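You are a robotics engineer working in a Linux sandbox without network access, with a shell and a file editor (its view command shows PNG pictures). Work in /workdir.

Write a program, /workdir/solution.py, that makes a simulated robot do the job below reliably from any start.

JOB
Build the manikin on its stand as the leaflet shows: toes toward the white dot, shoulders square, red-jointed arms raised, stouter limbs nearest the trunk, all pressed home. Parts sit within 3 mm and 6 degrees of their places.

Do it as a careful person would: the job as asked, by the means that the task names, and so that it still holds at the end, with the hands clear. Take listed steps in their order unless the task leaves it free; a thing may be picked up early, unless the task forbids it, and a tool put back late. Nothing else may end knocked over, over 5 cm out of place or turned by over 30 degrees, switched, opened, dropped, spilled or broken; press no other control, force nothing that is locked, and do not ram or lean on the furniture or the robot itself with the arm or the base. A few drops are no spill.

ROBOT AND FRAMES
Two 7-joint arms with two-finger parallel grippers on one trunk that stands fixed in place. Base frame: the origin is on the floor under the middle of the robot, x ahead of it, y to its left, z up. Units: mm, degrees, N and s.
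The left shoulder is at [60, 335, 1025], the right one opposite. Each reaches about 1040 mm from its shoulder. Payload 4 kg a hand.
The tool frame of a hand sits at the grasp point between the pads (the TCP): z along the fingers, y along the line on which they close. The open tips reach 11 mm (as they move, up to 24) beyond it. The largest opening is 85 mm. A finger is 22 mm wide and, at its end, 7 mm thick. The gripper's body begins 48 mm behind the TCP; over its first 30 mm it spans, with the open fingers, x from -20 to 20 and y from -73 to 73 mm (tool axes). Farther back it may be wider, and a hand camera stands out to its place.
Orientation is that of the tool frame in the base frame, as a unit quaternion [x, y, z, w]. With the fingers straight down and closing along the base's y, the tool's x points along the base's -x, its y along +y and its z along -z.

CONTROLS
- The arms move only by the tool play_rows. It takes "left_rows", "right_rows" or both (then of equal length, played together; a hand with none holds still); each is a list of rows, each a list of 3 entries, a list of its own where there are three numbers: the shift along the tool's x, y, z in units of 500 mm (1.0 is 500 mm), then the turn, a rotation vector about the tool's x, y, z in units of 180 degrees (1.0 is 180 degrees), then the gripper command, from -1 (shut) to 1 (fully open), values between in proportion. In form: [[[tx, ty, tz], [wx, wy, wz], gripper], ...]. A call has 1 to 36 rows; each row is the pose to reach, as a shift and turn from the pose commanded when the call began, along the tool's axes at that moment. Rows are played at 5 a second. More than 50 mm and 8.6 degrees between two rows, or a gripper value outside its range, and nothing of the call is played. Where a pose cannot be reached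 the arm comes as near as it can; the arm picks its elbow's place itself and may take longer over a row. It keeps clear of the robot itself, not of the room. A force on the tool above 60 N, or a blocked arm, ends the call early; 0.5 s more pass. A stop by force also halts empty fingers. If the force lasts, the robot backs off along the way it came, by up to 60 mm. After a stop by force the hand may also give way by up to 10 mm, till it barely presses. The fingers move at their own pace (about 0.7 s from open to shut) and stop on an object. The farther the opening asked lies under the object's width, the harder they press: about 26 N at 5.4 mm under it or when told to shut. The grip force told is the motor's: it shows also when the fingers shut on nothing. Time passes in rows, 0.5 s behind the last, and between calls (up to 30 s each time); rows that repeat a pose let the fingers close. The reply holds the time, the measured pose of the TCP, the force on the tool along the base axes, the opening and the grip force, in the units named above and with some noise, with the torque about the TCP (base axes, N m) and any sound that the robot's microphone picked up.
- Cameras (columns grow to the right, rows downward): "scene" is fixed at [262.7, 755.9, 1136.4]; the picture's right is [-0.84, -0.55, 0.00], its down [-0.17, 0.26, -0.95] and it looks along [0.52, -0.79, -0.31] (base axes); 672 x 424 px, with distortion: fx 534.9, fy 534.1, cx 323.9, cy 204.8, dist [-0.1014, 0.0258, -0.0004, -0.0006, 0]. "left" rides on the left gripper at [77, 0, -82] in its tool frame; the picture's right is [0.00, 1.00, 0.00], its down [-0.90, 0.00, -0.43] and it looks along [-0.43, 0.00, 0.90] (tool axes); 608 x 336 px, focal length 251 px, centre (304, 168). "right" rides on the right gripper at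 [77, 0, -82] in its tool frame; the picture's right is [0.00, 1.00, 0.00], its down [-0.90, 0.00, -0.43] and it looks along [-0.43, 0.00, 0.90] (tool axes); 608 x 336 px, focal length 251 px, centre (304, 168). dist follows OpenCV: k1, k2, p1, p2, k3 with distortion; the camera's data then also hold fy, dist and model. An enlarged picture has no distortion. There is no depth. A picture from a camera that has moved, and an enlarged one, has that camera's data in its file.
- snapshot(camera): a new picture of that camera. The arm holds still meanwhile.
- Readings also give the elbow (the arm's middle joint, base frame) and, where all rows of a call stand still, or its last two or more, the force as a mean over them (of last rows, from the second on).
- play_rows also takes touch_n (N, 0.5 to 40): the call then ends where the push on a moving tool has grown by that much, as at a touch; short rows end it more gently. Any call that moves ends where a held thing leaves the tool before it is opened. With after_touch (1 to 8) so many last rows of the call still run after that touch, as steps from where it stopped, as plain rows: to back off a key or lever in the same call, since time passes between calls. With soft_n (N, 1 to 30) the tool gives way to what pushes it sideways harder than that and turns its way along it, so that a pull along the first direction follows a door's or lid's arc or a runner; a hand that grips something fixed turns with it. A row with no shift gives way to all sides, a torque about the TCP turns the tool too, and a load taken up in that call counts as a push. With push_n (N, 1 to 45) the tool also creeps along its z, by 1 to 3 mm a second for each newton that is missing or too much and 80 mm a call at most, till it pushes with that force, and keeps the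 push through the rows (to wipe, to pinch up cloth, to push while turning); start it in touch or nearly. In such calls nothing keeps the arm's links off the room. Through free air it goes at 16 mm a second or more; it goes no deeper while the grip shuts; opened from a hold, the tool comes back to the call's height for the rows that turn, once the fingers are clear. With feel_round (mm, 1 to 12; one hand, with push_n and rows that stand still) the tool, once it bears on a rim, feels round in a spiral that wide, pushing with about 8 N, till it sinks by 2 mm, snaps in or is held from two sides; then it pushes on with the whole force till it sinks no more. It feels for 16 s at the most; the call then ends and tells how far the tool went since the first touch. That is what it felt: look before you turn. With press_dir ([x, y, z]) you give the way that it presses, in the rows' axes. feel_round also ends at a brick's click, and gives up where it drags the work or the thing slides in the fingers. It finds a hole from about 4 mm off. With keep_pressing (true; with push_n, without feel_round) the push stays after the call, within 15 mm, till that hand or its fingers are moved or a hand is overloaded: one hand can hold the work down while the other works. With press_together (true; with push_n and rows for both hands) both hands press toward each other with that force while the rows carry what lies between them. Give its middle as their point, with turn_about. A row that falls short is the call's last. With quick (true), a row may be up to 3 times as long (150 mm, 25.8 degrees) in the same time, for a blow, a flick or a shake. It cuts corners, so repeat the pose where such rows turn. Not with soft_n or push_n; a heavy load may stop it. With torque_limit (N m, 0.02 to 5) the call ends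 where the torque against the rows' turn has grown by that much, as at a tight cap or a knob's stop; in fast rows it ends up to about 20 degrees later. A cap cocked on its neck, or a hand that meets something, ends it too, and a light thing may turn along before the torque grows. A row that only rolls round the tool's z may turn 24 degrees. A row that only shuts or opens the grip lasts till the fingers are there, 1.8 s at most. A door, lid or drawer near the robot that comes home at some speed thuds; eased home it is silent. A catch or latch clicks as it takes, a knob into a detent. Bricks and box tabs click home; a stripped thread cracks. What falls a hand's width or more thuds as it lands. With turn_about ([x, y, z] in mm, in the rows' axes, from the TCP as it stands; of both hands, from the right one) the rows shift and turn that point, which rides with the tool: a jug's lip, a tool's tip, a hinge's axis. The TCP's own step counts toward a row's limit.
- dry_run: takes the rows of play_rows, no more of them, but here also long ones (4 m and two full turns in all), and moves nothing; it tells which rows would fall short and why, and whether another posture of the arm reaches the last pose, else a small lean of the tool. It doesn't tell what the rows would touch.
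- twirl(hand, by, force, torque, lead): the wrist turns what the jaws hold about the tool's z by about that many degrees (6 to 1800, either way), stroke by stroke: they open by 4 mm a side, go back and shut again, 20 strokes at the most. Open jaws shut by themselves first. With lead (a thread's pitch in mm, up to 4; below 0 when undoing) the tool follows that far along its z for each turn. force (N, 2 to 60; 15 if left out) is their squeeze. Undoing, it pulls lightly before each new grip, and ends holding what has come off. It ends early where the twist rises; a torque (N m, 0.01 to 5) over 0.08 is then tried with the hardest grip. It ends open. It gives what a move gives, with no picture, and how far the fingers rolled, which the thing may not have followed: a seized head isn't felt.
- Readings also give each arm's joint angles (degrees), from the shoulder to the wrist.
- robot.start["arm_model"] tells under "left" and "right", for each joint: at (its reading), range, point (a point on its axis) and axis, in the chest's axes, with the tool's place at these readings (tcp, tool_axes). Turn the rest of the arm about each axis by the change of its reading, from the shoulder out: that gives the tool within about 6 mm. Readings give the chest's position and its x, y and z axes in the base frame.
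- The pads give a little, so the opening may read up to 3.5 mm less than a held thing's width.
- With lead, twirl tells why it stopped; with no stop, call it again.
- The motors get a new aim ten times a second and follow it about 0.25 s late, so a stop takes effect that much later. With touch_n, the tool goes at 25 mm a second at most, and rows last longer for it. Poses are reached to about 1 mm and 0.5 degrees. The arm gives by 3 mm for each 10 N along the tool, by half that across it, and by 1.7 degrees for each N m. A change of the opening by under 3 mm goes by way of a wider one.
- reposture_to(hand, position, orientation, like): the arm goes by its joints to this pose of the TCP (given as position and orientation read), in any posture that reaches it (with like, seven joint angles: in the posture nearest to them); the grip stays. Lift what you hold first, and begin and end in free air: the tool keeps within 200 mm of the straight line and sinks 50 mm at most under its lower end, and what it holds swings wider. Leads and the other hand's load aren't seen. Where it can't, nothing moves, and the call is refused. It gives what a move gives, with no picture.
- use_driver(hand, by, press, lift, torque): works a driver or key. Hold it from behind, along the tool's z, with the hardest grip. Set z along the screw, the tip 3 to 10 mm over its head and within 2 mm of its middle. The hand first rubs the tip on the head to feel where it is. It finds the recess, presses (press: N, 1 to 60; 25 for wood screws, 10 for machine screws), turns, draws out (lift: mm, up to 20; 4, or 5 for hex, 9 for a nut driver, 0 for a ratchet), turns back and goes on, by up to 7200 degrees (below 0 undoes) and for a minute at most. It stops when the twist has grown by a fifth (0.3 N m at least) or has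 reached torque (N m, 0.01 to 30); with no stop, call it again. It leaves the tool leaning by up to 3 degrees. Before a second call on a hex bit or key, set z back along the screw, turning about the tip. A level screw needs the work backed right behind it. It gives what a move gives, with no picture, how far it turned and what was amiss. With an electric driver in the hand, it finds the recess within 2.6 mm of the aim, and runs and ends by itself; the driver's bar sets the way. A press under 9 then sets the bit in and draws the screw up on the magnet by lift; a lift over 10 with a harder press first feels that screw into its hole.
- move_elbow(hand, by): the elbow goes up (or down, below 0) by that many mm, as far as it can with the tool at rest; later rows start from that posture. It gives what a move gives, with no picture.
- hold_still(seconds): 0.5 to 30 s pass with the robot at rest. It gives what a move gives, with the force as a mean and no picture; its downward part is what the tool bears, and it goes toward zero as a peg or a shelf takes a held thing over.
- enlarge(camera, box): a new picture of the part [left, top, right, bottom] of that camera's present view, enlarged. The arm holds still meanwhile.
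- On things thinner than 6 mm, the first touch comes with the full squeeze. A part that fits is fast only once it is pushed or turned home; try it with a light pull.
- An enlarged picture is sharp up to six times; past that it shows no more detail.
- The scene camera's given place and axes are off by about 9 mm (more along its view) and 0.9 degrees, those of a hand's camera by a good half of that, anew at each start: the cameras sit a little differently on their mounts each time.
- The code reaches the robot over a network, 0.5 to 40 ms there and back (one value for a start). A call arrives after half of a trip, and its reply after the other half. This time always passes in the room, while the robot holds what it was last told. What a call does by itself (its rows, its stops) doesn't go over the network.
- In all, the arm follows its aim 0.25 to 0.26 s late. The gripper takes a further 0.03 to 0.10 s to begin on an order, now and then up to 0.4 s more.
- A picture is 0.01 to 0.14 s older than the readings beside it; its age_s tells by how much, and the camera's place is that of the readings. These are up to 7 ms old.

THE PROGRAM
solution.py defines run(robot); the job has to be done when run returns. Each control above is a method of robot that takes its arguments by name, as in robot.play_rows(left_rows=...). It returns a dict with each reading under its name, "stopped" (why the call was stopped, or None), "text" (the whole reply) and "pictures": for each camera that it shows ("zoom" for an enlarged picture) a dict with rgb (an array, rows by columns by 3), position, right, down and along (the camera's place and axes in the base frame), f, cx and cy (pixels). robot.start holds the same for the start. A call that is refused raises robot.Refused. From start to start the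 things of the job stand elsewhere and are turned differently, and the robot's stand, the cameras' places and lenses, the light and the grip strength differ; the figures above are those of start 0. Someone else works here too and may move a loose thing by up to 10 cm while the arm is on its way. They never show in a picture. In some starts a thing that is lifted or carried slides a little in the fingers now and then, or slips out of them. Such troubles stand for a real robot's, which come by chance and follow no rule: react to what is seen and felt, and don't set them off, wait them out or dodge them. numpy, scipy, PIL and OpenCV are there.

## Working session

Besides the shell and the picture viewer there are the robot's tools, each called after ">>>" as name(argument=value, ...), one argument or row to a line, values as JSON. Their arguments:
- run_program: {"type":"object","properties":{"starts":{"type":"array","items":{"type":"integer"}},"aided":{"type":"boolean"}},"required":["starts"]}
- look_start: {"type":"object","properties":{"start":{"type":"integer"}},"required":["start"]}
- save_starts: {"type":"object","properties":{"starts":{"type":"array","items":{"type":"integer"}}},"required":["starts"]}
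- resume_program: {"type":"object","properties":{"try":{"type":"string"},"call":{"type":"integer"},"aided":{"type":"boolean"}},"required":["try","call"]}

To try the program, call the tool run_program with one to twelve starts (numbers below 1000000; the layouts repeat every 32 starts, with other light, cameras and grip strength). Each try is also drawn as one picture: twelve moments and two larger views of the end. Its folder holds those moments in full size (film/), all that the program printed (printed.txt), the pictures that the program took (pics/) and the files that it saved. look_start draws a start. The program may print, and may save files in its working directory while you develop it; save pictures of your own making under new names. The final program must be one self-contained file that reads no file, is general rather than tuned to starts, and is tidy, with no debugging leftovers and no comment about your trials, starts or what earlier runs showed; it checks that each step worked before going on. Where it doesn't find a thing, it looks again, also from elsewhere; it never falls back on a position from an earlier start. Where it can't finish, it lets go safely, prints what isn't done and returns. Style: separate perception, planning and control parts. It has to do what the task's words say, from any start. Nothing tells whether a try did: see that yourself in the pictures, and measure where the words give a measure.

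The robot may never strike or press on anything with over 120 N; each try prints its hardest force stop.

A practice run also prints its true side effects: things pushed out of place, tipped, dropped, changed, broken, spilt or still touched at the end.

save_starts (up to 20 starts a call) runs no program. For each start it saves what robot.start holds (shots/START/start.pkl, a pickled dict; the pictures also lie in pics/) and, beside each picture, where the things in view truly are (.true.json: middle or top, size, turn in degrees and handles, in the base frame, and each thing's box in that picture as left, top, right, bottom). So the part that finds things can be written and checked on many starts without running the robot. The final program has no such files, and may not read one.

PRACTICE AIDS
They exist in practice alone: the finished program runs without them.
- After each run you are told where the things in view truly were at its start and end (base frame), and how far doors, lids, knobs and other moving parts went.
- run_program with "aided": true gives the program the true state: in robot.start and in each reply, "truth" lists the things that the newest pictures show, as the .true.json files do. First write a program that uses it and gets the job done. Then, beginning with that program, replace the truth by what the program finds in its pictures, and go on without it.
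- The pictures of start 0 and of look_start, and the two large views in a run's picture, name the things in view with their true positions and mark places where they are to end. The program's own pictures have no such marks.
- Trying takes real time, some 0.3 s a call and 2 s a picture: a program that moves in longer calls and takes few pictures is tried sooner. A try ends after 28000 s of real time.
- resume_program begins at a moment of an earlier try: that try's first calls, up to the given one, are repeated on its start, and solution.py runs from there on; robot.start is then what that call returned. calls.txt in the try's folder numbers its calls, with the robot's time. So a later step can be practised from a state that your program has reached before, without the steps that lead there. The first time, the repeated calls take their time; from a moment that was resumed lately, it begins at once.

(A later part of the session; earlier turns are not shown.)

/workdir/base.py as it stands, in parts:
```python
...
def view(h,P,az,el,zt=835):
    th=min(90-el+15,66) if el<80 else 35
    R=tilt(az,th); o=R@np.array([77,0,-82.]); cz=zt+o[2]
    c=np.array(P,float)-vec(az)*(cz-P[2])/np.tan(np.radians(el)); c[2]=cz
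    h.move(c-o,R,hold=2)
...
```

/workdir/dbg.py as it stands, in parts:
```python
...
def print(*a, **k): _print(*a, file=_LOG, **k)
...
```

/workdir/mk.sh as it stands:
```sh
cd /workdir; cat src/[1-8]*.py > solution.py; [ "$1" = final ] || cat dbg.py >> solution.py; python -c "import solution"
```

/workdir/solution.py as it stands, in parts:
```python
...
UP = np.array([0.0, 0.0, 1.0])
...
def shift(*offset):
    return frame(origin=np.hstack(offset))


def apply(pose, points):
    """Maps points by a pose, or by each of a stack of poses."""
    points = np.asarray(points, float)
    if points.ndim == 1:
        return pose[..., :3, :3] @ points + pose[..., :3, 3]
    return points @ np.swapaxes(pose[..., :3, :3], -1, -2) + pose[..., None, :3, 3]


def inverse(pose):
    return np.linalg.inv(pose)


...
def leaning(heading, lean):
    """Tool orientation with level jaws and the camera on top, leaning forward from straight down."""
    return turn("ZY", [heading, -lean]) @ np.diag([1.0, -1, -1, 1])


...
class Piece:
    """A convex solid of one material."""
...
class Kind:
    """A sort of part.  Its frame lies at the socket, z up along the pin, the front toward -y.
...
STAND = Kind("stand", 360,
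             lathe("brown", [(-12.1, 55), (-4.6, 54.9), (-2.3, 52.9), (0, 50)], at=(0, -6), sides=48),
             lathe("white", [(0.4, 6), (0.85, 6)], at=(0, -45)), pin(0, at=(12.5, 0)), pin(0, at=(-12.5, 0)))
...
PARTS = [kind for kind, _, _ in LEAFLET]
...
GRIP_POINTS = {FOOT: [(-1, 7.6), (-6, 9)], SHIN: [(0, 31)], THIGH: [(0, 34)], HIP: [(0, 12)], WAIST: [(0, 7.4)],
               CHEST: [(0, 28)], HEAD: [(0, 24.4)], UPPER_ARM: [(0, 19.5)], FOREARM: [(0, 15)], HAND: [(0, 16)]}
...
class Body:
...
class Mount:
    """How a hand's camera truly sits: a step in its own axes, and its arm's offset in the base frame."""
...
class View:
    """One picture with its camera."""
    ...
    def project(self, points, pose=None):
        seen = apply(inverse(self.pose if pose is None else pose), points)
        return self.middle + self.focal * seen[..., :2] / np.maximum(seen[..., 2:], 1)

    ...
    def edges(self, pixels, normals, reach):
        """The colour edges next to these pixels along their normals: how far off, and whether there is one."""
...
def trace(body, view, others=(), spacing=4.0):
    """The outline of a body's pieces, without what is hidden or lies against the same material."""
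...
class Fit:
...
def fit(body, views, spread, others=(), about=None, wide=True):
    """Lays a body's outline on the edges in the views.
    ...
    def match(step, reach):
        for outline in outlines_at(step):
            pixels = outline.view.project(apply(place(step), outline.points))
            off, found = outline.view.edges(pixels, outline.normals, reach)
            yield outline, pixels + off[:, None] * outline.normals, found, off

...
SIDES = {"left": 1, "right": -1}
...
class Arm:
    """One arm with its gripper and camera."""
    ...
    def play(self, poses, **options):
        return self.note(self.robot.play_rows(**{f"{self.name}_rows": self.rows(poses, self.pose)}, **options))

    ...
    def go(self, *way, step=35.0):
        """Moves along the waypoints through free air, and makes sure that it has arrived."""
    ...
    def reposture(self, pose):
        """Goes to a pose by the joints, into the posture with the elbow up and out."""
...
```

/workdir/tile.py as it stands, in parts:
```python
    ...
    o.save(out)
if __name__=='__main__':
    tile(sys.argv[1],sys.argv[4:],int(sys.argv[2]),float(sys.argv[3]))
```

```bash
cd /workdir && cat dev.py | head -40; sh mk.sh final; cat > t7.py <<'E'
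import sys, pickle, glob, re
from solution import *
import solution as S
np.set_printoptions(precision=2, suppress=True, linewidth=170)
KINDS = {k.name: k for k in PARTS + [STAND]}
def load(f):
    name, pose, pics, _, mounts, spread, about, wide, others = pickle.load(open(f, 'rb'))
    views = [View(p, Mount(*m)) for p, m in zip(pics, mounts)]
    oth = []
    for n, p, pts in others:
        if n == 'fingers': oth.append(Body(Kind('fingers', 360, *[Piece('black', q) for q in pts.reshape(-1, 8, 3)]), p))
        elif n in KINDS: oth.append(Body(KINDS[n], p))
    return Body(KINDS[name], pose), views, oth, about
def draw(view, b, others, txt):
    im = np.clip(view.rgb, 0, 255).astype(np.uint8).copy()
    o = trace(b, view, others)
    if len(o.points):
        px = view.project(apply(b.pose, o.points)); off, ok = view.edges(px, o.normals, 3); ok &= abs(off) < 2
        for p, k in zip(px, ok): cv2.circle(im, tuple((p * 16).astype(int).tolist()), 12, (0, 255, 0) if k else (255, 0, 255), -1, cv2.LINE_AA, 4)
    cv2.putText(im, txt, (4, 14), 0, .5, (255, 255, 0), 1, cv2.LINE_AA)
    return im
def firsts(run):
    prev = False
    for l in open(run + '/log.txt'):
        if l.startswith('PLAN'): prev = True; hand = 'L' if ' left ' in l else 'R'
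        m = re.match(r'  fit(\d+) see_held', l)
        if m and prev: prev = False; yield f'{run}/fit{int(m[1]):03}.pkl', hand
if __name__ == '__main__':
  for run in sys.argv[1:]:
    for f, hand in firsts(run):
        b, views, oth, about = load(f)
        r = fit(b, views, [1, 0.8, 1, 4, 1.5, 1.5 * (b.kind.period > 0)], oth, about)
        T = views[0].tool; ax = r.body.pose[:3, 2]; jaws = T[:3, 1]
        g = apply(inverse(T) @ r.body.pose, (0, *GRIP_POINTS[b.kind][0]))
        print(f[9:], hand, '%-10s' % b.kind.name, 'y %5.2f roll %5.1f pitch %5.1f' % (g[1], np.degrees(ax @ jaws), np.degrees(ax @ np.cross(jaws, UP))), '%.2f' % r.support, [(len(h), int(100 * h.mean())) for h in r.hits])
E
python t7.py runs/025_start2 runs/025_start3 runs/025_start6 runs/025_start4
```

```text
import glob,pickle,time,sys
exec(''.join(open(f).read() for f in sorted(glob.glob('/workdir/src/[1-8]*.py'))))
np.set_printoptions(precision=2,suppress=True,linewidth=190)
def draw(view,bodies,others=(),col=(0,255,0)):
    im=np.clip(view.rgb,0,255).astype(np.uint8).copy()
    for b in bodies:
        o=trace(b,view,[x for x in list(others)+list(bodies) if x is not b])
        if not len(o.points): continue
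        px=view.project(apply(b.pose,o.points)); off,ok=view.edges(px,o.normals,3); ok&=abs(off)<2
        for p,k in zip(px,ok): cv2.circle(im,tuple((p*16).astype(int).tolist()),12,col if k else (255,0,255),-1,cv2.LINE_AA,4)
    return im
def sheet(T,cols,name='v/a.png',scale=1):
    T=list(T)+[T[0]*0]*(-len(T)%cols)
    im=np.vstack([np.hstack(T[i:i+cols]) for i in range(0,len(T),cols)])
    cv2.imwrite(name,cv2.resize(im,None,fx=scale,fy=scale,interpolation=cv2.INTER_AREA)[...,::-1])
start2/fit004.pkl L foot       y  0.23 roll   0.3 pitch  -0.6 1.00 [(34, 100), (29, 100)]
start2/fit010.pkl R foot       y  0.17 roll  -0.1 pitch  -0.1 0.92 [(37, 81), (78, 97)]
start2/fit016.pkl R shin       y  0.39 roll   1.6 pitch  -1.5 0.78 [(77, 85), (108, 72)]
start2/fit024.pkl L shin       y  0.17 roll   0.1 pitch  -0.7 0.94 [(93, 92), (122, 95)]
start2/fit030.pkl R thigh      y  0.71 roll   1.9 pitch  -1.2 0.73 [(98, 90), (137, 59)]
start3/fit004.pkl R foot       y  0.38 roll  -1.6 pitch  -0.5 0.95 [(37, 89), (55, 98)]
start3/fit010.pkl L foot       y -0.28 roll   0.6 pitch   0.4 0.94 [(53, 86), (57, 100)]
start3/fit016.pkl R shin       y  0.09 roll  -0.1 pitch  -0.5 0.94 [(65, 92), (112, 95)]
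start3/fit022.pkl L shin       y  0.05 roll  -0.7 pitch  -0.5 0.90 [(85, 88), (117, 90)]
start3/fit028.pkl R thigh      y  0.21 roll  -0.1 pitch  -0.6 0.93 [(106, 86), (124, 97)]
start3/fit034.pkl L thigh      y -0.08 roll  -2.3 pitch  -0.5 0.94 [(85, 98), (121, 90)]
start3/fit041.pkl L hip block  y -0.55 roll   0.9 pitch  -1.1 0.86 [(121, 80), (46, 100)]
start3/fit056.pkl L waist ball y -0.24 roll   0.9 pitch   0.6 0.93 [(102, 89), (95, 96)]
start3/fit062.pkl R chest      y  0.21 roll  -0.5 pitch   0.3 0.91 [(255, 99), (84, 66)]
start3/fit068.pkl R head       y  0.10 roll   1.2 pitch  -1.0 0.96 [(58, 94), (93, 96)]
start3/fit074.pkl L upper arm  y -0.01 roll  -1.4 pitch  -0.6 0.71 [(90, 80), (123, 65)]
start3/fit082.pkl R upper arm  y  0.01 roll  -0.0 pitch  -0.3 0.95 [(80, 100), (123, 91)]
start3/fit088.pkl L forearm    y -0.27 roll   0.5 pitch   0.8 0.88 [(82, 92), (67, 82)]
start3/fit096.pkl R forearm    y  0.23 roll  -0.5 pitch   0.6 0.87 [(66, 92), (60, 80)]
start3/fit102.pkl L hand       y -0.20 roll  -0.4 pitch  -0.6 0.96 [(50, 96)]
start3/fit108.pkl R hand       y  0.30 roll  -8.3 pitch  -0.6 1.00 [(42, 100)]
start6/fit004.pkl R foot       y -0.18 roll   1.4 pitch  -1.0 0.97 [(31, 90), (77, 100)]
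start6/fit010.pkl L foot       y -0.27 roll   0.8 pitch  -0.0 0.95 [(54, 92), (30, 100)]
start6/fit016.pkl R shin       y -0.09 roll   0.8 pitch  -0.0 0.88 [(71, 83), (115, 91)]
start6/fit024.pkl L shin       y -0.08 roll  -0.7 pitch  -0.2 0.95 [(99, 91), (125, 96)]
start6/fit030.pkl R thigh      y  0.00 roll   0.7 pitch   0.1 0.85 [(98, 90), (102, 79)]
start6/fit038.pkl L thigh      y  0.09 roll  -1.8 pitch  -0.5 0.92 [(98, 85), (88, 98)]
start6/fit045.pkl L hip block  y -0.16 roll  -0.0 pitch   0.2 0.98 [(121, 97)]
start6/fit052.pkl L waist ball y -0.16 roll  -0.2 pitch  -0.6 0.97 [(100, 98), (88, 95)]
start6/fit058.pkl R chest      y -0.09 roll  -0.2 pitch   0.0 1.00 [(252, 100), (132, 99)]
start6/fit064.pkl R head       y -0.04 roll   0.7 pitch  -0.1 0.95 [(61, 88), (68, 100)]
start6/fit070.pkl L upper arm  y  0.08 roll  -0.2 pitch  -0.4 0.93 [(75, 86), (118, 97)]
start6/fit076.pkl R upper arm  y  0.14 roll  -0.8 pitch  -0.3 0.98 [(89, 97), (125, 98)]
start6/fit084.pkl L forearm    y -0.15 roll  -1.3 pitch  -0.1 0.97 [(83, 98), (75, 96)]
start4/fit004.pkl L foot       y -0.58 roll   1.7 pitch   0.8 0.95 [(50, 92), (34, 100)]
start4/fit012.pkl R foot       y  0.23 roll  -0.2 pitch   0.2 0.95 [(31, 83), (67, 100)]
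start4/fit018.pkl R shin       y  0.16 roll   0.2 pitch  -0.7 0.94 [(66, 90), (111, 95)]
start4/fit024.pkl L shin       y -0.20 roll  -1.2 pitch  -0.6 0.95 [(103, 93), (122, 95)]
start4/fit030.pkl R thigh      y  0.22 roll  -0.8 pitch  -0.5 0.91 [(110, 80), (150, 98)]
start4/fit036.pkl L thigh      y -0.09 roll  -1.3 pitch  -0.2 0.96 [(87, 91), (137, 99)]
start4/fit043.pkl L hip block  y -0.12 roll   0.4 pitch  -2.6 0.90 [(117, 88), (26, 100)]
start4/fit050.pkl L waist ball y -0.03 roll  -0.4 pitch  -0.1 0.97 [(97, 97), (85, 96)]
start4/fit056.pkl R chest      y  0.26 roll   0.9 pitch  -0.4 0.99 [(256, 98), (123, 99)]
start4/fit062.pkl R head       y  0.21 roll   0.7 pitch  -0.1 0.95 [(65, 92), (58, 98)]
```

```bash
cd /workdir && cat src/[1-8]*.py > solution.py && cat >> solution.py <<'E'

import pickle
def run(robot):
    out = {}
    arms = {n: Arm(robot, n) for n in SIDES}
    for a in arms.values():
        a.reposture(shift(540, 300 * a.reach.side, 950) @ leaning(-10 * a.reach.side, 52))
    a = arms['right']; a.opening = 20
    a.go(shift(740, -30, 900) @ leaning(20, 45))
    for name, d in (('y', (0, .2, 0)), ('-y', (0, -.2, 0)), ('z', (0, 0, -.3)), ('-z', (0, 0, .3)), ('still', (0, 0, 0))):
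        P = []
        for i in range(24 if name != 'still' else 8):
            a.play([shift(np.array(d, float)) @ a.pose] * 2); P.append(a.pose[:3, 3])
        out[name] = np.array(P)
    P = []
    for i in range(10):
        a.play([shift(5 * UP) @ a.pose] * 2 + [a.pose] * 3); P.append(a.pose[:3, 3])
    out['rep'] = np.array(P)
    pickle.dump(out, open('out.pkl', 'wb'))
E
python - <<'E'
import pickle,glob
s=pickle.load(open(sorted(glob.glob('/workdir/shots/*/start.pkl'))[0],'rb'))
print(s['arm_model']['left']['range'], s['arm_model']['right']['range'])
E
```

```text
[[-175.0, 175.0], [-126.0, 126.0], [-175.0, 175.0], [2.0, 145.0], [-175.0, 175.0], [-117.0, 117.0], [-175.0, 175.0]] [[-175.0, 175.0], [-126.0, 126.0], [-175.0, 175.0], [2.0, 145.0], [-175.0, 175.0], [-117.0, 117.0], [-175.0, 175.0]]
```

>>> run_program(
  starts=[2],
)

```text
start 2: the program ran to its end; ended at 141 s after 117 calls; force stops 0; side effects: none; picture: runs/027_start2/film.png
truly, at the start (base frame, mm): manikin stand middle [736.0, -30.0, 753.0], turned -79.0 degrees; manikin hip block middle [752.0, 282.0, 764.0], turned -99.0 degrees; manikin foot middle [657.0, 247.0, 759.0], turned -99.0 degrees; manikin shin middle [737.0, 193.0, 775.0], turned -99.0 degrees; manikin thigh middle [766.0, 371.0, 779.0], turned -99.0 degrees; manikin foot middle [686.0, -188.0, 759.0], turned -89.0 degrees; manikin shin middle [773.0, -196.0, 775.0], turned -89.0 degrees; manikin thigh middle [778.0, -376.0, 779.0], turned -89.0 degrees; manikin waist ball middle [681.0, 344.0, 760.0], turned -99.0 degrees; manikin chest middle [776.0, -286.0, 772.0], turned -89.0 degrees; manikin head middle [697.0, -338.0, 767.0], turned -89.0 degrees; manikin upper arm middle [656.0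, 196.0, 771.0], turned -99.0 degrees; manikin forearm middle [689.0, 394.0, 768.0], turned -99.0 degrees; manikin hand middle [673.0, 295.0, 762.0], turned -99.0 degrees; manikin upper arm middle [696.0, -288.0, 771.0], turned -89.0 degrees; manikin forearm middle [698.0, -388.0, 768.0], turned -89.0 degrees
truly, at the end (base frame, mm): manikin stand middle [736.0, -30.0, 753.0], turned -79.0 degrees; manikin hip block middle [752.0, 282.0, 764.0], turned -99.0 degrees; manikin foot middle [657.0, 247.0, 759.0], turned -99.0 degrees; manikin shin middle [737.0, 193.0, 775.0], turned -99.0 degrees; manikin thigh middle [766.0, 371.0, 779.0], turned -99.0 degrees; manikin foot middle [686.0, -188.0, 759.0], turned -89.0 degrees; manikin shin middle [773.0, -196.0, 775.0], turned -89.0 degrees; manikin thigh middle [778.0, -376.0, 779.0], turned -89.0 degrees; manikin waist ball middle [681.0, 344.0, 760.0], turned -99.0 degrees; manikin chest middle [776.0, -286.0, 772.0], turned -89.0 degrees; manikin head middle [697.0, -338.0, 767.0], turned -89.0 degrees; manikin upper arm middle [656.0, 196.0, 771.0], turned -99.0 degrees; manikin forearm middle [689.0, 394.0, 768.0], turned -99.0 degrees; manikin hand middle [673.0, 295.0, 762.0], turned -99.0 degrees; manikin upper arm middle [696.0, -288.0, 771.0], turned -89.0 degrees; manikin forearm middle [698.0, -388.0, 768.0], turned -89.0 degrees
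```

```bash
cd /workdir && python - <<'E'
import pickle,glob,numpy as np
np.set_printoptions(precision=1,suppress=True,linewidth=220)
D=pickle.load(open('runs/027_start2/out.pkl','rb'))
for k,P in D.items(): print(k); print((P-(740,-30,900)).T)
E
```

```text
y
[[ 0.6  0.5  1.2  1.2  1.2  1.2  0.6  0.7  0.7 -0.2 -0.2 -0.2 -0.2 -0.2 -0.2 -0.8 -0.8  0.1 -0.8 -0.9 -0.8 -0.9 -0.8 -1.2]
 [-0.8 -0.8 -0.1 -0.2 -0.2 -0.2  0.8  0.7  0.7  1.7  1.7  1.7  1.7  1.7  1.6  2.1  2.1  3.   2.9  3.   3.   3.   2.9  3.6]
 [ 1.1  1.   0.6  0.8  0.8  0.8  1.   1.   0.9  0.9  0.9  0.8  0.9  0.9  0.9  0.8  0.8  0.9  1.1  0.6  0.7  0.7  0.7  0.6]]
-y
[[-1.2 -1.2 -0.4 -0.4 -0.6 -0.6 -0.6  0.  -0.1 -0.1 -0.1 -0.1  0.5  0.5 -0.4 -0.4  0.4  0.4  0.3  0.3  1.2  1.   1.1  0.3]
 [ 3.6  3.6  3.5  3.5  2.1  2.2  2.2  2.4  2.5  2.4  2.4  2.5  1.4  1.4  0.9  0.9  0.   0.   0.   0.  -1.  -0.8 -0.8 -1.3]
 [ 0.6  0.6  0.   0.2  0.   0.2  0.1  0.6  0.5  0.6  0.5  0.5  0.7  0.6  1.7  1.4  1.5  1.5  0.2  0.4  0.5  0.4  0.5  0.6]]
z
[[ 0.3  0.3  1.   1.1  1.1  1.1  1.1  1.2  0.9  1.   1.   1.   1.   1.   1.   1.   1.1  1.1  0.2  0.3  1.1  1.1  1.1  1.1]
 [-1.2 -1.2 -0.7 -0.7 -0.8 -0.7 -0.6 -0.7 -0.4 -0.4 -0.4 -0.5 -0.4 -0.4 -0.4 -0.8 -0.8 -0.8 -1.6 -1.6 -0.8 -0.8 -0.8 -0.8]
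 [ 0.4  0.4 -0.6 -0.4 -0.5 -0.5 -1.8 -1.6 -2.6 -2.4 -2.4 -2.4 -2.4 -2.4 -2.4 -3.7 -3.5 -3.5 -4.6 -4.5 -5.9 -5.7 -5.7 -5.7]]
-z
[[ 1.1  1.2  0.6  0.7  0.7  0.9  0.9  0.9  0.9  0.8  0.8  0.7  0.7  0.7  0.7  0.7  0.7  0.6  0.6  0.6  0.6  0.6  0.6  0.6]
 [-0.8  0.7 -0.5 -0.5 -0.5 -0.8 -0.8 -0.8 -0.8 -0.7 -0.7 -0.7 -0.7 -0.7 -0.7 -0.7 -0.7 -0.8 -0.8 -0.8 -0.5 -0.5 -0.5 -0.5]
 [-5.8 -5.5 -5.  -5.1 -5.1 -3.7 -3.9 -3.9 -3.9 -2.7 -2.9 -2.1 -2.3 -2.3 -2.3 -0.9 -1.1  0.  -0.2 -0.2  1.   0.9  0.8  0.9]]
still
[[ 0.6  0.6  0.6  0.6  0.6  0.6  0.6  0.6]
 [-0.5 -0.5 -0.5 -0.5 -0.5 -0.5 -0.5 -0.5]
 [ 0.9  0.9  0.9  0.8  0.9  0.8  0.9  0.8]]
rep
[[ 0.4  0.3  0.3  0.6 -0.2  1.2  0.3  0.3  0.2  0.3]
 [-0.8 -0.9 -0.8 -1.2 -0.8 -0.8 -0.2 -0.4 -0.8 -0.8]
 [ 0.7  0.9  1.2  1.4  0.6  0.4  0.9  0.9  1.1  0.3]]
```

```bash
cd /workdir && wc -l src/*.py dbg.py && cat src/1_model.py
```

```text
  276 src/1_model.py
  200 src/2_perception.py
  139 src/3_finding.py
  245 src/4_planning.py
  156 src/5_control.py
  258 src/6_job.py
  106 dbg.py
 1380 total
"""Builds the drawing manikin on its stand, in the order of its leaflet.

Model:       the shapes of the parts and of the gripper.
Perception:  finds the parts and fits their outlines to the hand cameras' pictures.
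Planning:    chooses hand, grasp and route by reach and clearance.
Control:     moves the arms, grips, and presses parts home by feel.
Job:         ties these together and checks each step.

Lengths are in mm, angles in degrees, forces in N.  A pose is a 4 x 4 matrix.
"""
import itertools
from dataclasses import dataclass, field
from functools import cached_property

import cv2
import numpy as np
from scipy.optimize import least_squares
from scipy.spatial import ConvexHull
from scipy.spatial.transform import Rotation

# ======================================================================== geometry

UP = np.array([0.0, 0.0, 1.0])


def frame(rotation=np.eye(3), origin=(0, 0, 0)):
    pose = np.eye(4)
    pose[:3, :3], pose[:3, 3] = rotation, origin
    return pose


def turn(axes, angles):
    return frame(Rotation.from_euler(axes, angles, degrees=True).as_matrix())


def shift(*offset):
    return frame(origin=np.hstack(offset))


def apply(pose, points):
    """Maps points by a pose, or by each of a stack of poses."""
    points = np.asarray(points, float)
    if points.ndim == 1:
        return pose[..., :3, :3] @ points + pose[..., :3, 3]
    return points @ np.swapaxes(pose[..., :3, :3], -1, -2) + pose[..., None, :3, 3]


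def inverse(pose):
    return np.linalg.inv(pose)


def pose_of(step):
    """The pose(s) for a shift and a rotation vector, six numbers each."""
    step = np.asarray(step, float)
    pose = np.zeros(step.shape[:-1] + (4, 4))
    pose[..., :3, :3] = Rotation.from_rotvec(step[..., 3:], degrees=True).as_matrix()
    pose[..., :3, 3], pose[..., 3, 3] = step[..., :3], 1
    return pose


def step_of(pose):
    return np.r_[pose[:3, 3], Rotation.from_matrix(pose[:3, :3]).as_rotvec(degrees=True)]


def unit(vector):
    return vector / np.linalg.norm(vector, axis=-1, keepdims=True)


def angle_between(a, b):
    return np.degrees(np.arccos(np.clip((unit(a) * unit(b)).sum(-1), -1, 1)))


def bearing(vector):
    return np.degrees(np.arctan2(vector[..., 1], vector[..., 0]))


def wrapped(angle, period=360):
    return (angle + period / 2) % period - period / 2


def leaning(heading, lean):
    """Tool orientation with level jaws and the camera on top, leaning forward from straight down."""
    return turn("ZY", [heading, -lean]) @ np.diag([1.0, -1, -1, 1])


# =========================================================================== model

STAND_HEIGHT, STAND_RADIUS, MAT_HEIGHT = 18.0, 55.0, 9.0
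CAMERA_MOUNT = shift(77, 0, -82) @ turn("xyz", [-25.5, 0, 90])


class Piece:
    """A convex solid of one material."""

    def __init__(self, material, points):
        self.material, self.points = material, np.asarray(points, float)
        self.faces = np.unique(ConvexHull(self.points).equations.round(5), axis=0)
        self.centre = (self.points.min(0) + self.points.max(0)) / 2
        self.radius = np.linalg.norm(self.points - self.centre, axis=1).max()

    @cached_property
    def skin(self):
        """Points all over the surface, about 1.5 mm apart on a small piece."""
        spacing = max(1.5, self.radius / 14)
        corners = self.points[ConvexHull(self.points).simplices]
        shares = np.array([(a, b, 8 - a - b) for a in range(9) for b in range(9 - a)]) / 8
        points = (shares @ corners).reshape(-1, 3)
        return points[np.unique((points / spacing).round(), axis=0, return_index=True)[1]]

    def crossing(self, origin, ends):
        """Where the rays from origin (at 0) through the ends (at 1) enter and leave the solid."""
        gap = -(self.faces[:, :3] @ origin + self.faces[:, 3])
        rate = (ends - origin) @ self.faces[:, :3].T
        at = gap / np.where(abs(rate) < 1e-9, 1e-9, rate)
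        return np.where(rate < 0, at, -np.inf).max(1), np.where(rate >= 0, at, np.inf).min(1)


def lathe(material, profile, squash=1.0, at=(0, 0), sides=24):
    """A turned piece from (height, radius) pairs, squashed front to back."""
    angles = np.arange(sides) * 2 * np.pi / sides
    ring = np.c_[np.cos(angles), squash * np.sin(angles)]
    return Piece(material, np.concatenate([np.c_[at + r * ring, np.full(sides, z)] for z, r in profile]))


def ball(material, radius, centre, top=None):
    heights = np.linspace(0, top or centre + 0.8 * radius, 7)
    return lathe(material, [(z, np.sqrt(radius ** 2 - (z - centre) ** 2)) for z in heights])


def pin(base, length=8, at=(0, 0)):
    return lathe("steel", [(base, 2), (base + length - 1.6, 2), (base + length, 1.1)], at=at, sides=12)


def sole():
    points = []
    for z, bevel in ((0, 0), (8.4, 0), (9.2, 0.8)):
        for half, end, corner, way in ((6.6, 8.2, 3.4, 1), (7.3, -22.8, 6.0, -1)):
            for side, angle in itertools.product((1, -1), np.linspace(0, np.pi / 2, 5)):
                points.append([side * (half - corner + (corner - bevel) * np.cos(angle)),
                               end + way * ((corner - bevel) * np.sin(angle) - corner), z])
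    return Piece("wood", points)


def block(low, high):
    return Piece("black", list(itertools.product(*zip(low, high))))


class Kind:
    """A sort of part.  Its frame lies at the socket, z up along the pin, the front toward -y.

    period is the turn about z after which it looks the same, 0 for a round part."""

    def __init__(self, name, period, *pieces):
        self.name, self.period, self.pieces = name, period, pieces
        self.points = np.concatenate([piece.points for piece in pieces])
        self.solid = np.concatenate([piece.points for piece in pieces if piece.material != "steel"])
        self.centre = (self.solid.min(0) + self.solid.max(0)) / 2
        self.height = self.solid[:, 2].max()
        self.radius = np.linalg.norm(self.points - self.centre, axis=1).max()
        self.pins = [np.r_[piece.centre[:2], piece.points[:, 2].min()] for piece in pieces if piece.material == "steel"]

    @cached_property
    def skin(self):
        return np.concatenate([piece.skin for piece in self.pieces])

    @cached_property
    def rests(self):
        """The orientations in which it lies still on a level surface, upright first."""
        turned = [piece for piece in self.pieces if piece.material != "steel"]
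        weight = np.average([piece.centre for piece in turned], 0, [ConvexHull(piece.points).volume for piece in turned])

        rests = [np.eye(4)]
        for axis in "xy" if self.period == 360 else "x":
            heights = np.array([-apply(turn(axis, a), self.points - weight)[:, 2].min() for a in range(360)])
            for angle in range(20, 341 if self.period == 360 else 181):
                around = np.roll(heights, 20 - angle)[:41] - heights[angle]
                sideways = axis == "x" or abs(wrapped(angle - 90, 180)) < 10
                if sideways and around.argmin() == 20 and min(around[:20].max(), around[21:].max()) > 0.1:
                    rests.append(turn(axis, angle))
        return rests

    def set_down(self, orientation, spot):
        """Its pose when it rests in that orientation with its middle above the spot."""
        middle = apply(orientation, self.centre)
        return shift(spot - np.r_[middle[:2], apply(orientation, self.points)[:, 2].min()]) @ orientation


STAND = Kind("stand", 360,
             lathe("brown", [(-12.1, 55), (-4.6, 54.9), (-2.3, 52.9), (0, 50)], at=(0, -6), sides=48),
             lathe("white", [(0.4, 6), (0.85, 6)], at=(0, -45)), pin(0, at=(12.5, 0)), pin(0, at=(-12.5, 0)))
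FOOT = Kind("foot", 360, sole(), lathe("wood", [(9.2, 5.9), (13, 5.2)]), pin(13))
SHIN = Kind("shin", 0, ball("dark", 5.4, 4.1),
            lathe("wood", [(7, 4.9), (16, 6.07), (24, 6.83), (31, 7.2), (38, 6.8), (44, 5.5)]), pin(44))
THIGH = Kind("thigh", 0, ball("dark", 6.8, 5.1),
             lathe("wood", [(8, 5.95), (17, 7.85), (25, 9.14), (33, 9.79), (40, 9.45), (46, 8)]), pin(46, 15))
HIP = Kind("hip block", 180,
           lathe("wood", [(0, 21.57), (6, 21.86), (12, 21.09), (17, 19.92), (20, 17.04), (22, 14.05)], 0.6), pin(22))
WAIST = Kind("waist ball", 0, ball("dark", 11.33, 7.1, 14), pin(14))
CHEST = Kind("chest", 180,
             lathe("wood", [(0, 14.9), (10, 18), (20, 20.3), (29, 21.7), (36, 19), (39, 4)], 0.62), pin(39),
             *[piece for x in (26.5, -26.5) for piece in (
                 lathe("wood", [(20.8, 2.7), (25, 7.5), (30.8, 7.5), (34, 5.5)], at=(x, 0)), pin(34, at=(x, 0)))])
HEAD = Kind("head", 0, ball("dark", 5.97, 4.6),
            lathe("wood", [(8.6, 5.6), (13.2, 9.07), (21.4, 11.47), (27.4, 11.43), (34, 8.13), (36.4, 3.5)]))
UPPER_ARM = Kind("upper arm", 0, ball("red", 6.25, 4.5),
                 lathe("wood", [(8, 5.67), (14, 6.89), (20, 7.18), (26, 6.73), (32, 5.95), (37, 5.14)]), pin(37))
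FOREARM = Kind("forearm", 0, ball("red", 5.3, 3.86),
               lathe("wood", [(7, 4.89), (13, 5.67), (19, 5.54), (25, 4.96), (31, 4.16)]), pin(31))
HAND = Kind("hand", 180, ball("red", 5.09, 3.75),
            lathe("wood", [(9.2, 4.5), (15.2, 6.74), (23, 5.9), (27, 2.14)], 0.63))

# The leaflet's steps: the part, the height of its seat above the stand, and the seats' places across the figure.
LEAFLET = [(FOOT, 0, (12.5, -12.5)), (SHIN, 13, (12.5, -12.5)), (THIGH, 57, (12.5, -12.5)), (HIP, 103, (0,)),
           (WAIST, 125, (0,)), (CHEST, 139, (0,)), (HEAD, 178, (0,)), (UPPER_ARM, 173, (26.5, -26.5)),
           (FOREARM, 210, (26.5, -26.5)), (HAND, 241, (26.5, -26.5))]
PARTS = [kind for kind, _, _ in LEAFLET]

# Where on each part the pads should bear: front to back, and height.
GRIP_POINTS = {FOOT: [(-1, 7.6), (-6, 9)], SHIN: [(0, 31)], THIGH: [(0, 34)], HIP: [(0, 12)], WAIST: [(0, 7.4)],
               CHEST: [(0, 28)], HEAD: [(0, 24.4)], UPPER_ARM: [(0, 19.5)], FOREARM: [(0, 15)], HAND: [(0, 16)]}


@dataclass(eq=False)
class Body:
    kind: Kind
    pose: np.ndarray

    @property
    def centre(self):
        return apply(self.pose, self.kind.centre)

    @property
    def upright(self):
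        return angle_between(self.pose[:3, 2], UP) < 8


@dataclass
class Ground:
    """What parts rest on: the table's height, the mats and the stand."""
    table: float
    stand: Body
    mats: list = field(default_factory=list)

    def level(self, points, margin=0.0):
        """The height of the ground under these points, with the raised things grown by the margin."""
        level = np.full(np.shape(points)[:-1], self.table)
        for mat in self.mats:
            on = (abs(apply(inverse(mat.pose), points)[..., :2]) < mat.kind.points[:, :2].max(0) + margin).all(-1)
            level = np.where(on, self.table + MAT_HEIGHT, level)
        on = np.linalg.norm((points - self.stand.centre)[..., :2], axis=-1) < STAND_RADIUS + margin
        return np.where(on, self.table + STAND_HEIGHT, level)


def fingertip(opening):
    """How far the fingers reach beyond the TCP."""
    return np.sqrt(57.5 ** 2 - (opening / 2 - 5.5) ** 2) - 33


def gripper_boxes(opening):
    """The gripper, its camera and the wrist as boxes (low corner, high corner) in the tool frame."""
    half, tip = opening / 2, fingertip(opening)
    finger = [((-11, half, tip - 37.5), (11, half + 7, tip)),
              ((-7, half, tip - 12), (7, half + 11.5, tip - 6)),
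              ((-7, half, tip - 38), (7, half + 13.5, tip - 11)),
              ((-19.5, half, tip - 50), (19.5, half + 32, tip - 36))]
    mirrored = [((x0, -y1, z0), (x1, -y0, z1)) for (x0, y0, z0), (x1, y1, z1) in finger]
    span = min(half + 47, 73)
    return np.array(finger + mirrored + [((-20, -span, -78), (20, span, tip - 50)), ((-38, -45, -170), (38, 45, -78)),
                                         ((-48, -48, -350), (48, 48, -170)), ((38, -22, -125), (102, 22, -70))])


def fingers(pose, opening):
    """The fingers as a body, for what they hide in a picture."""
    return Body(Kind("fingers", 360, *[block(*box) for box in gripper_boxes(opening)[:9]]), pose)
```

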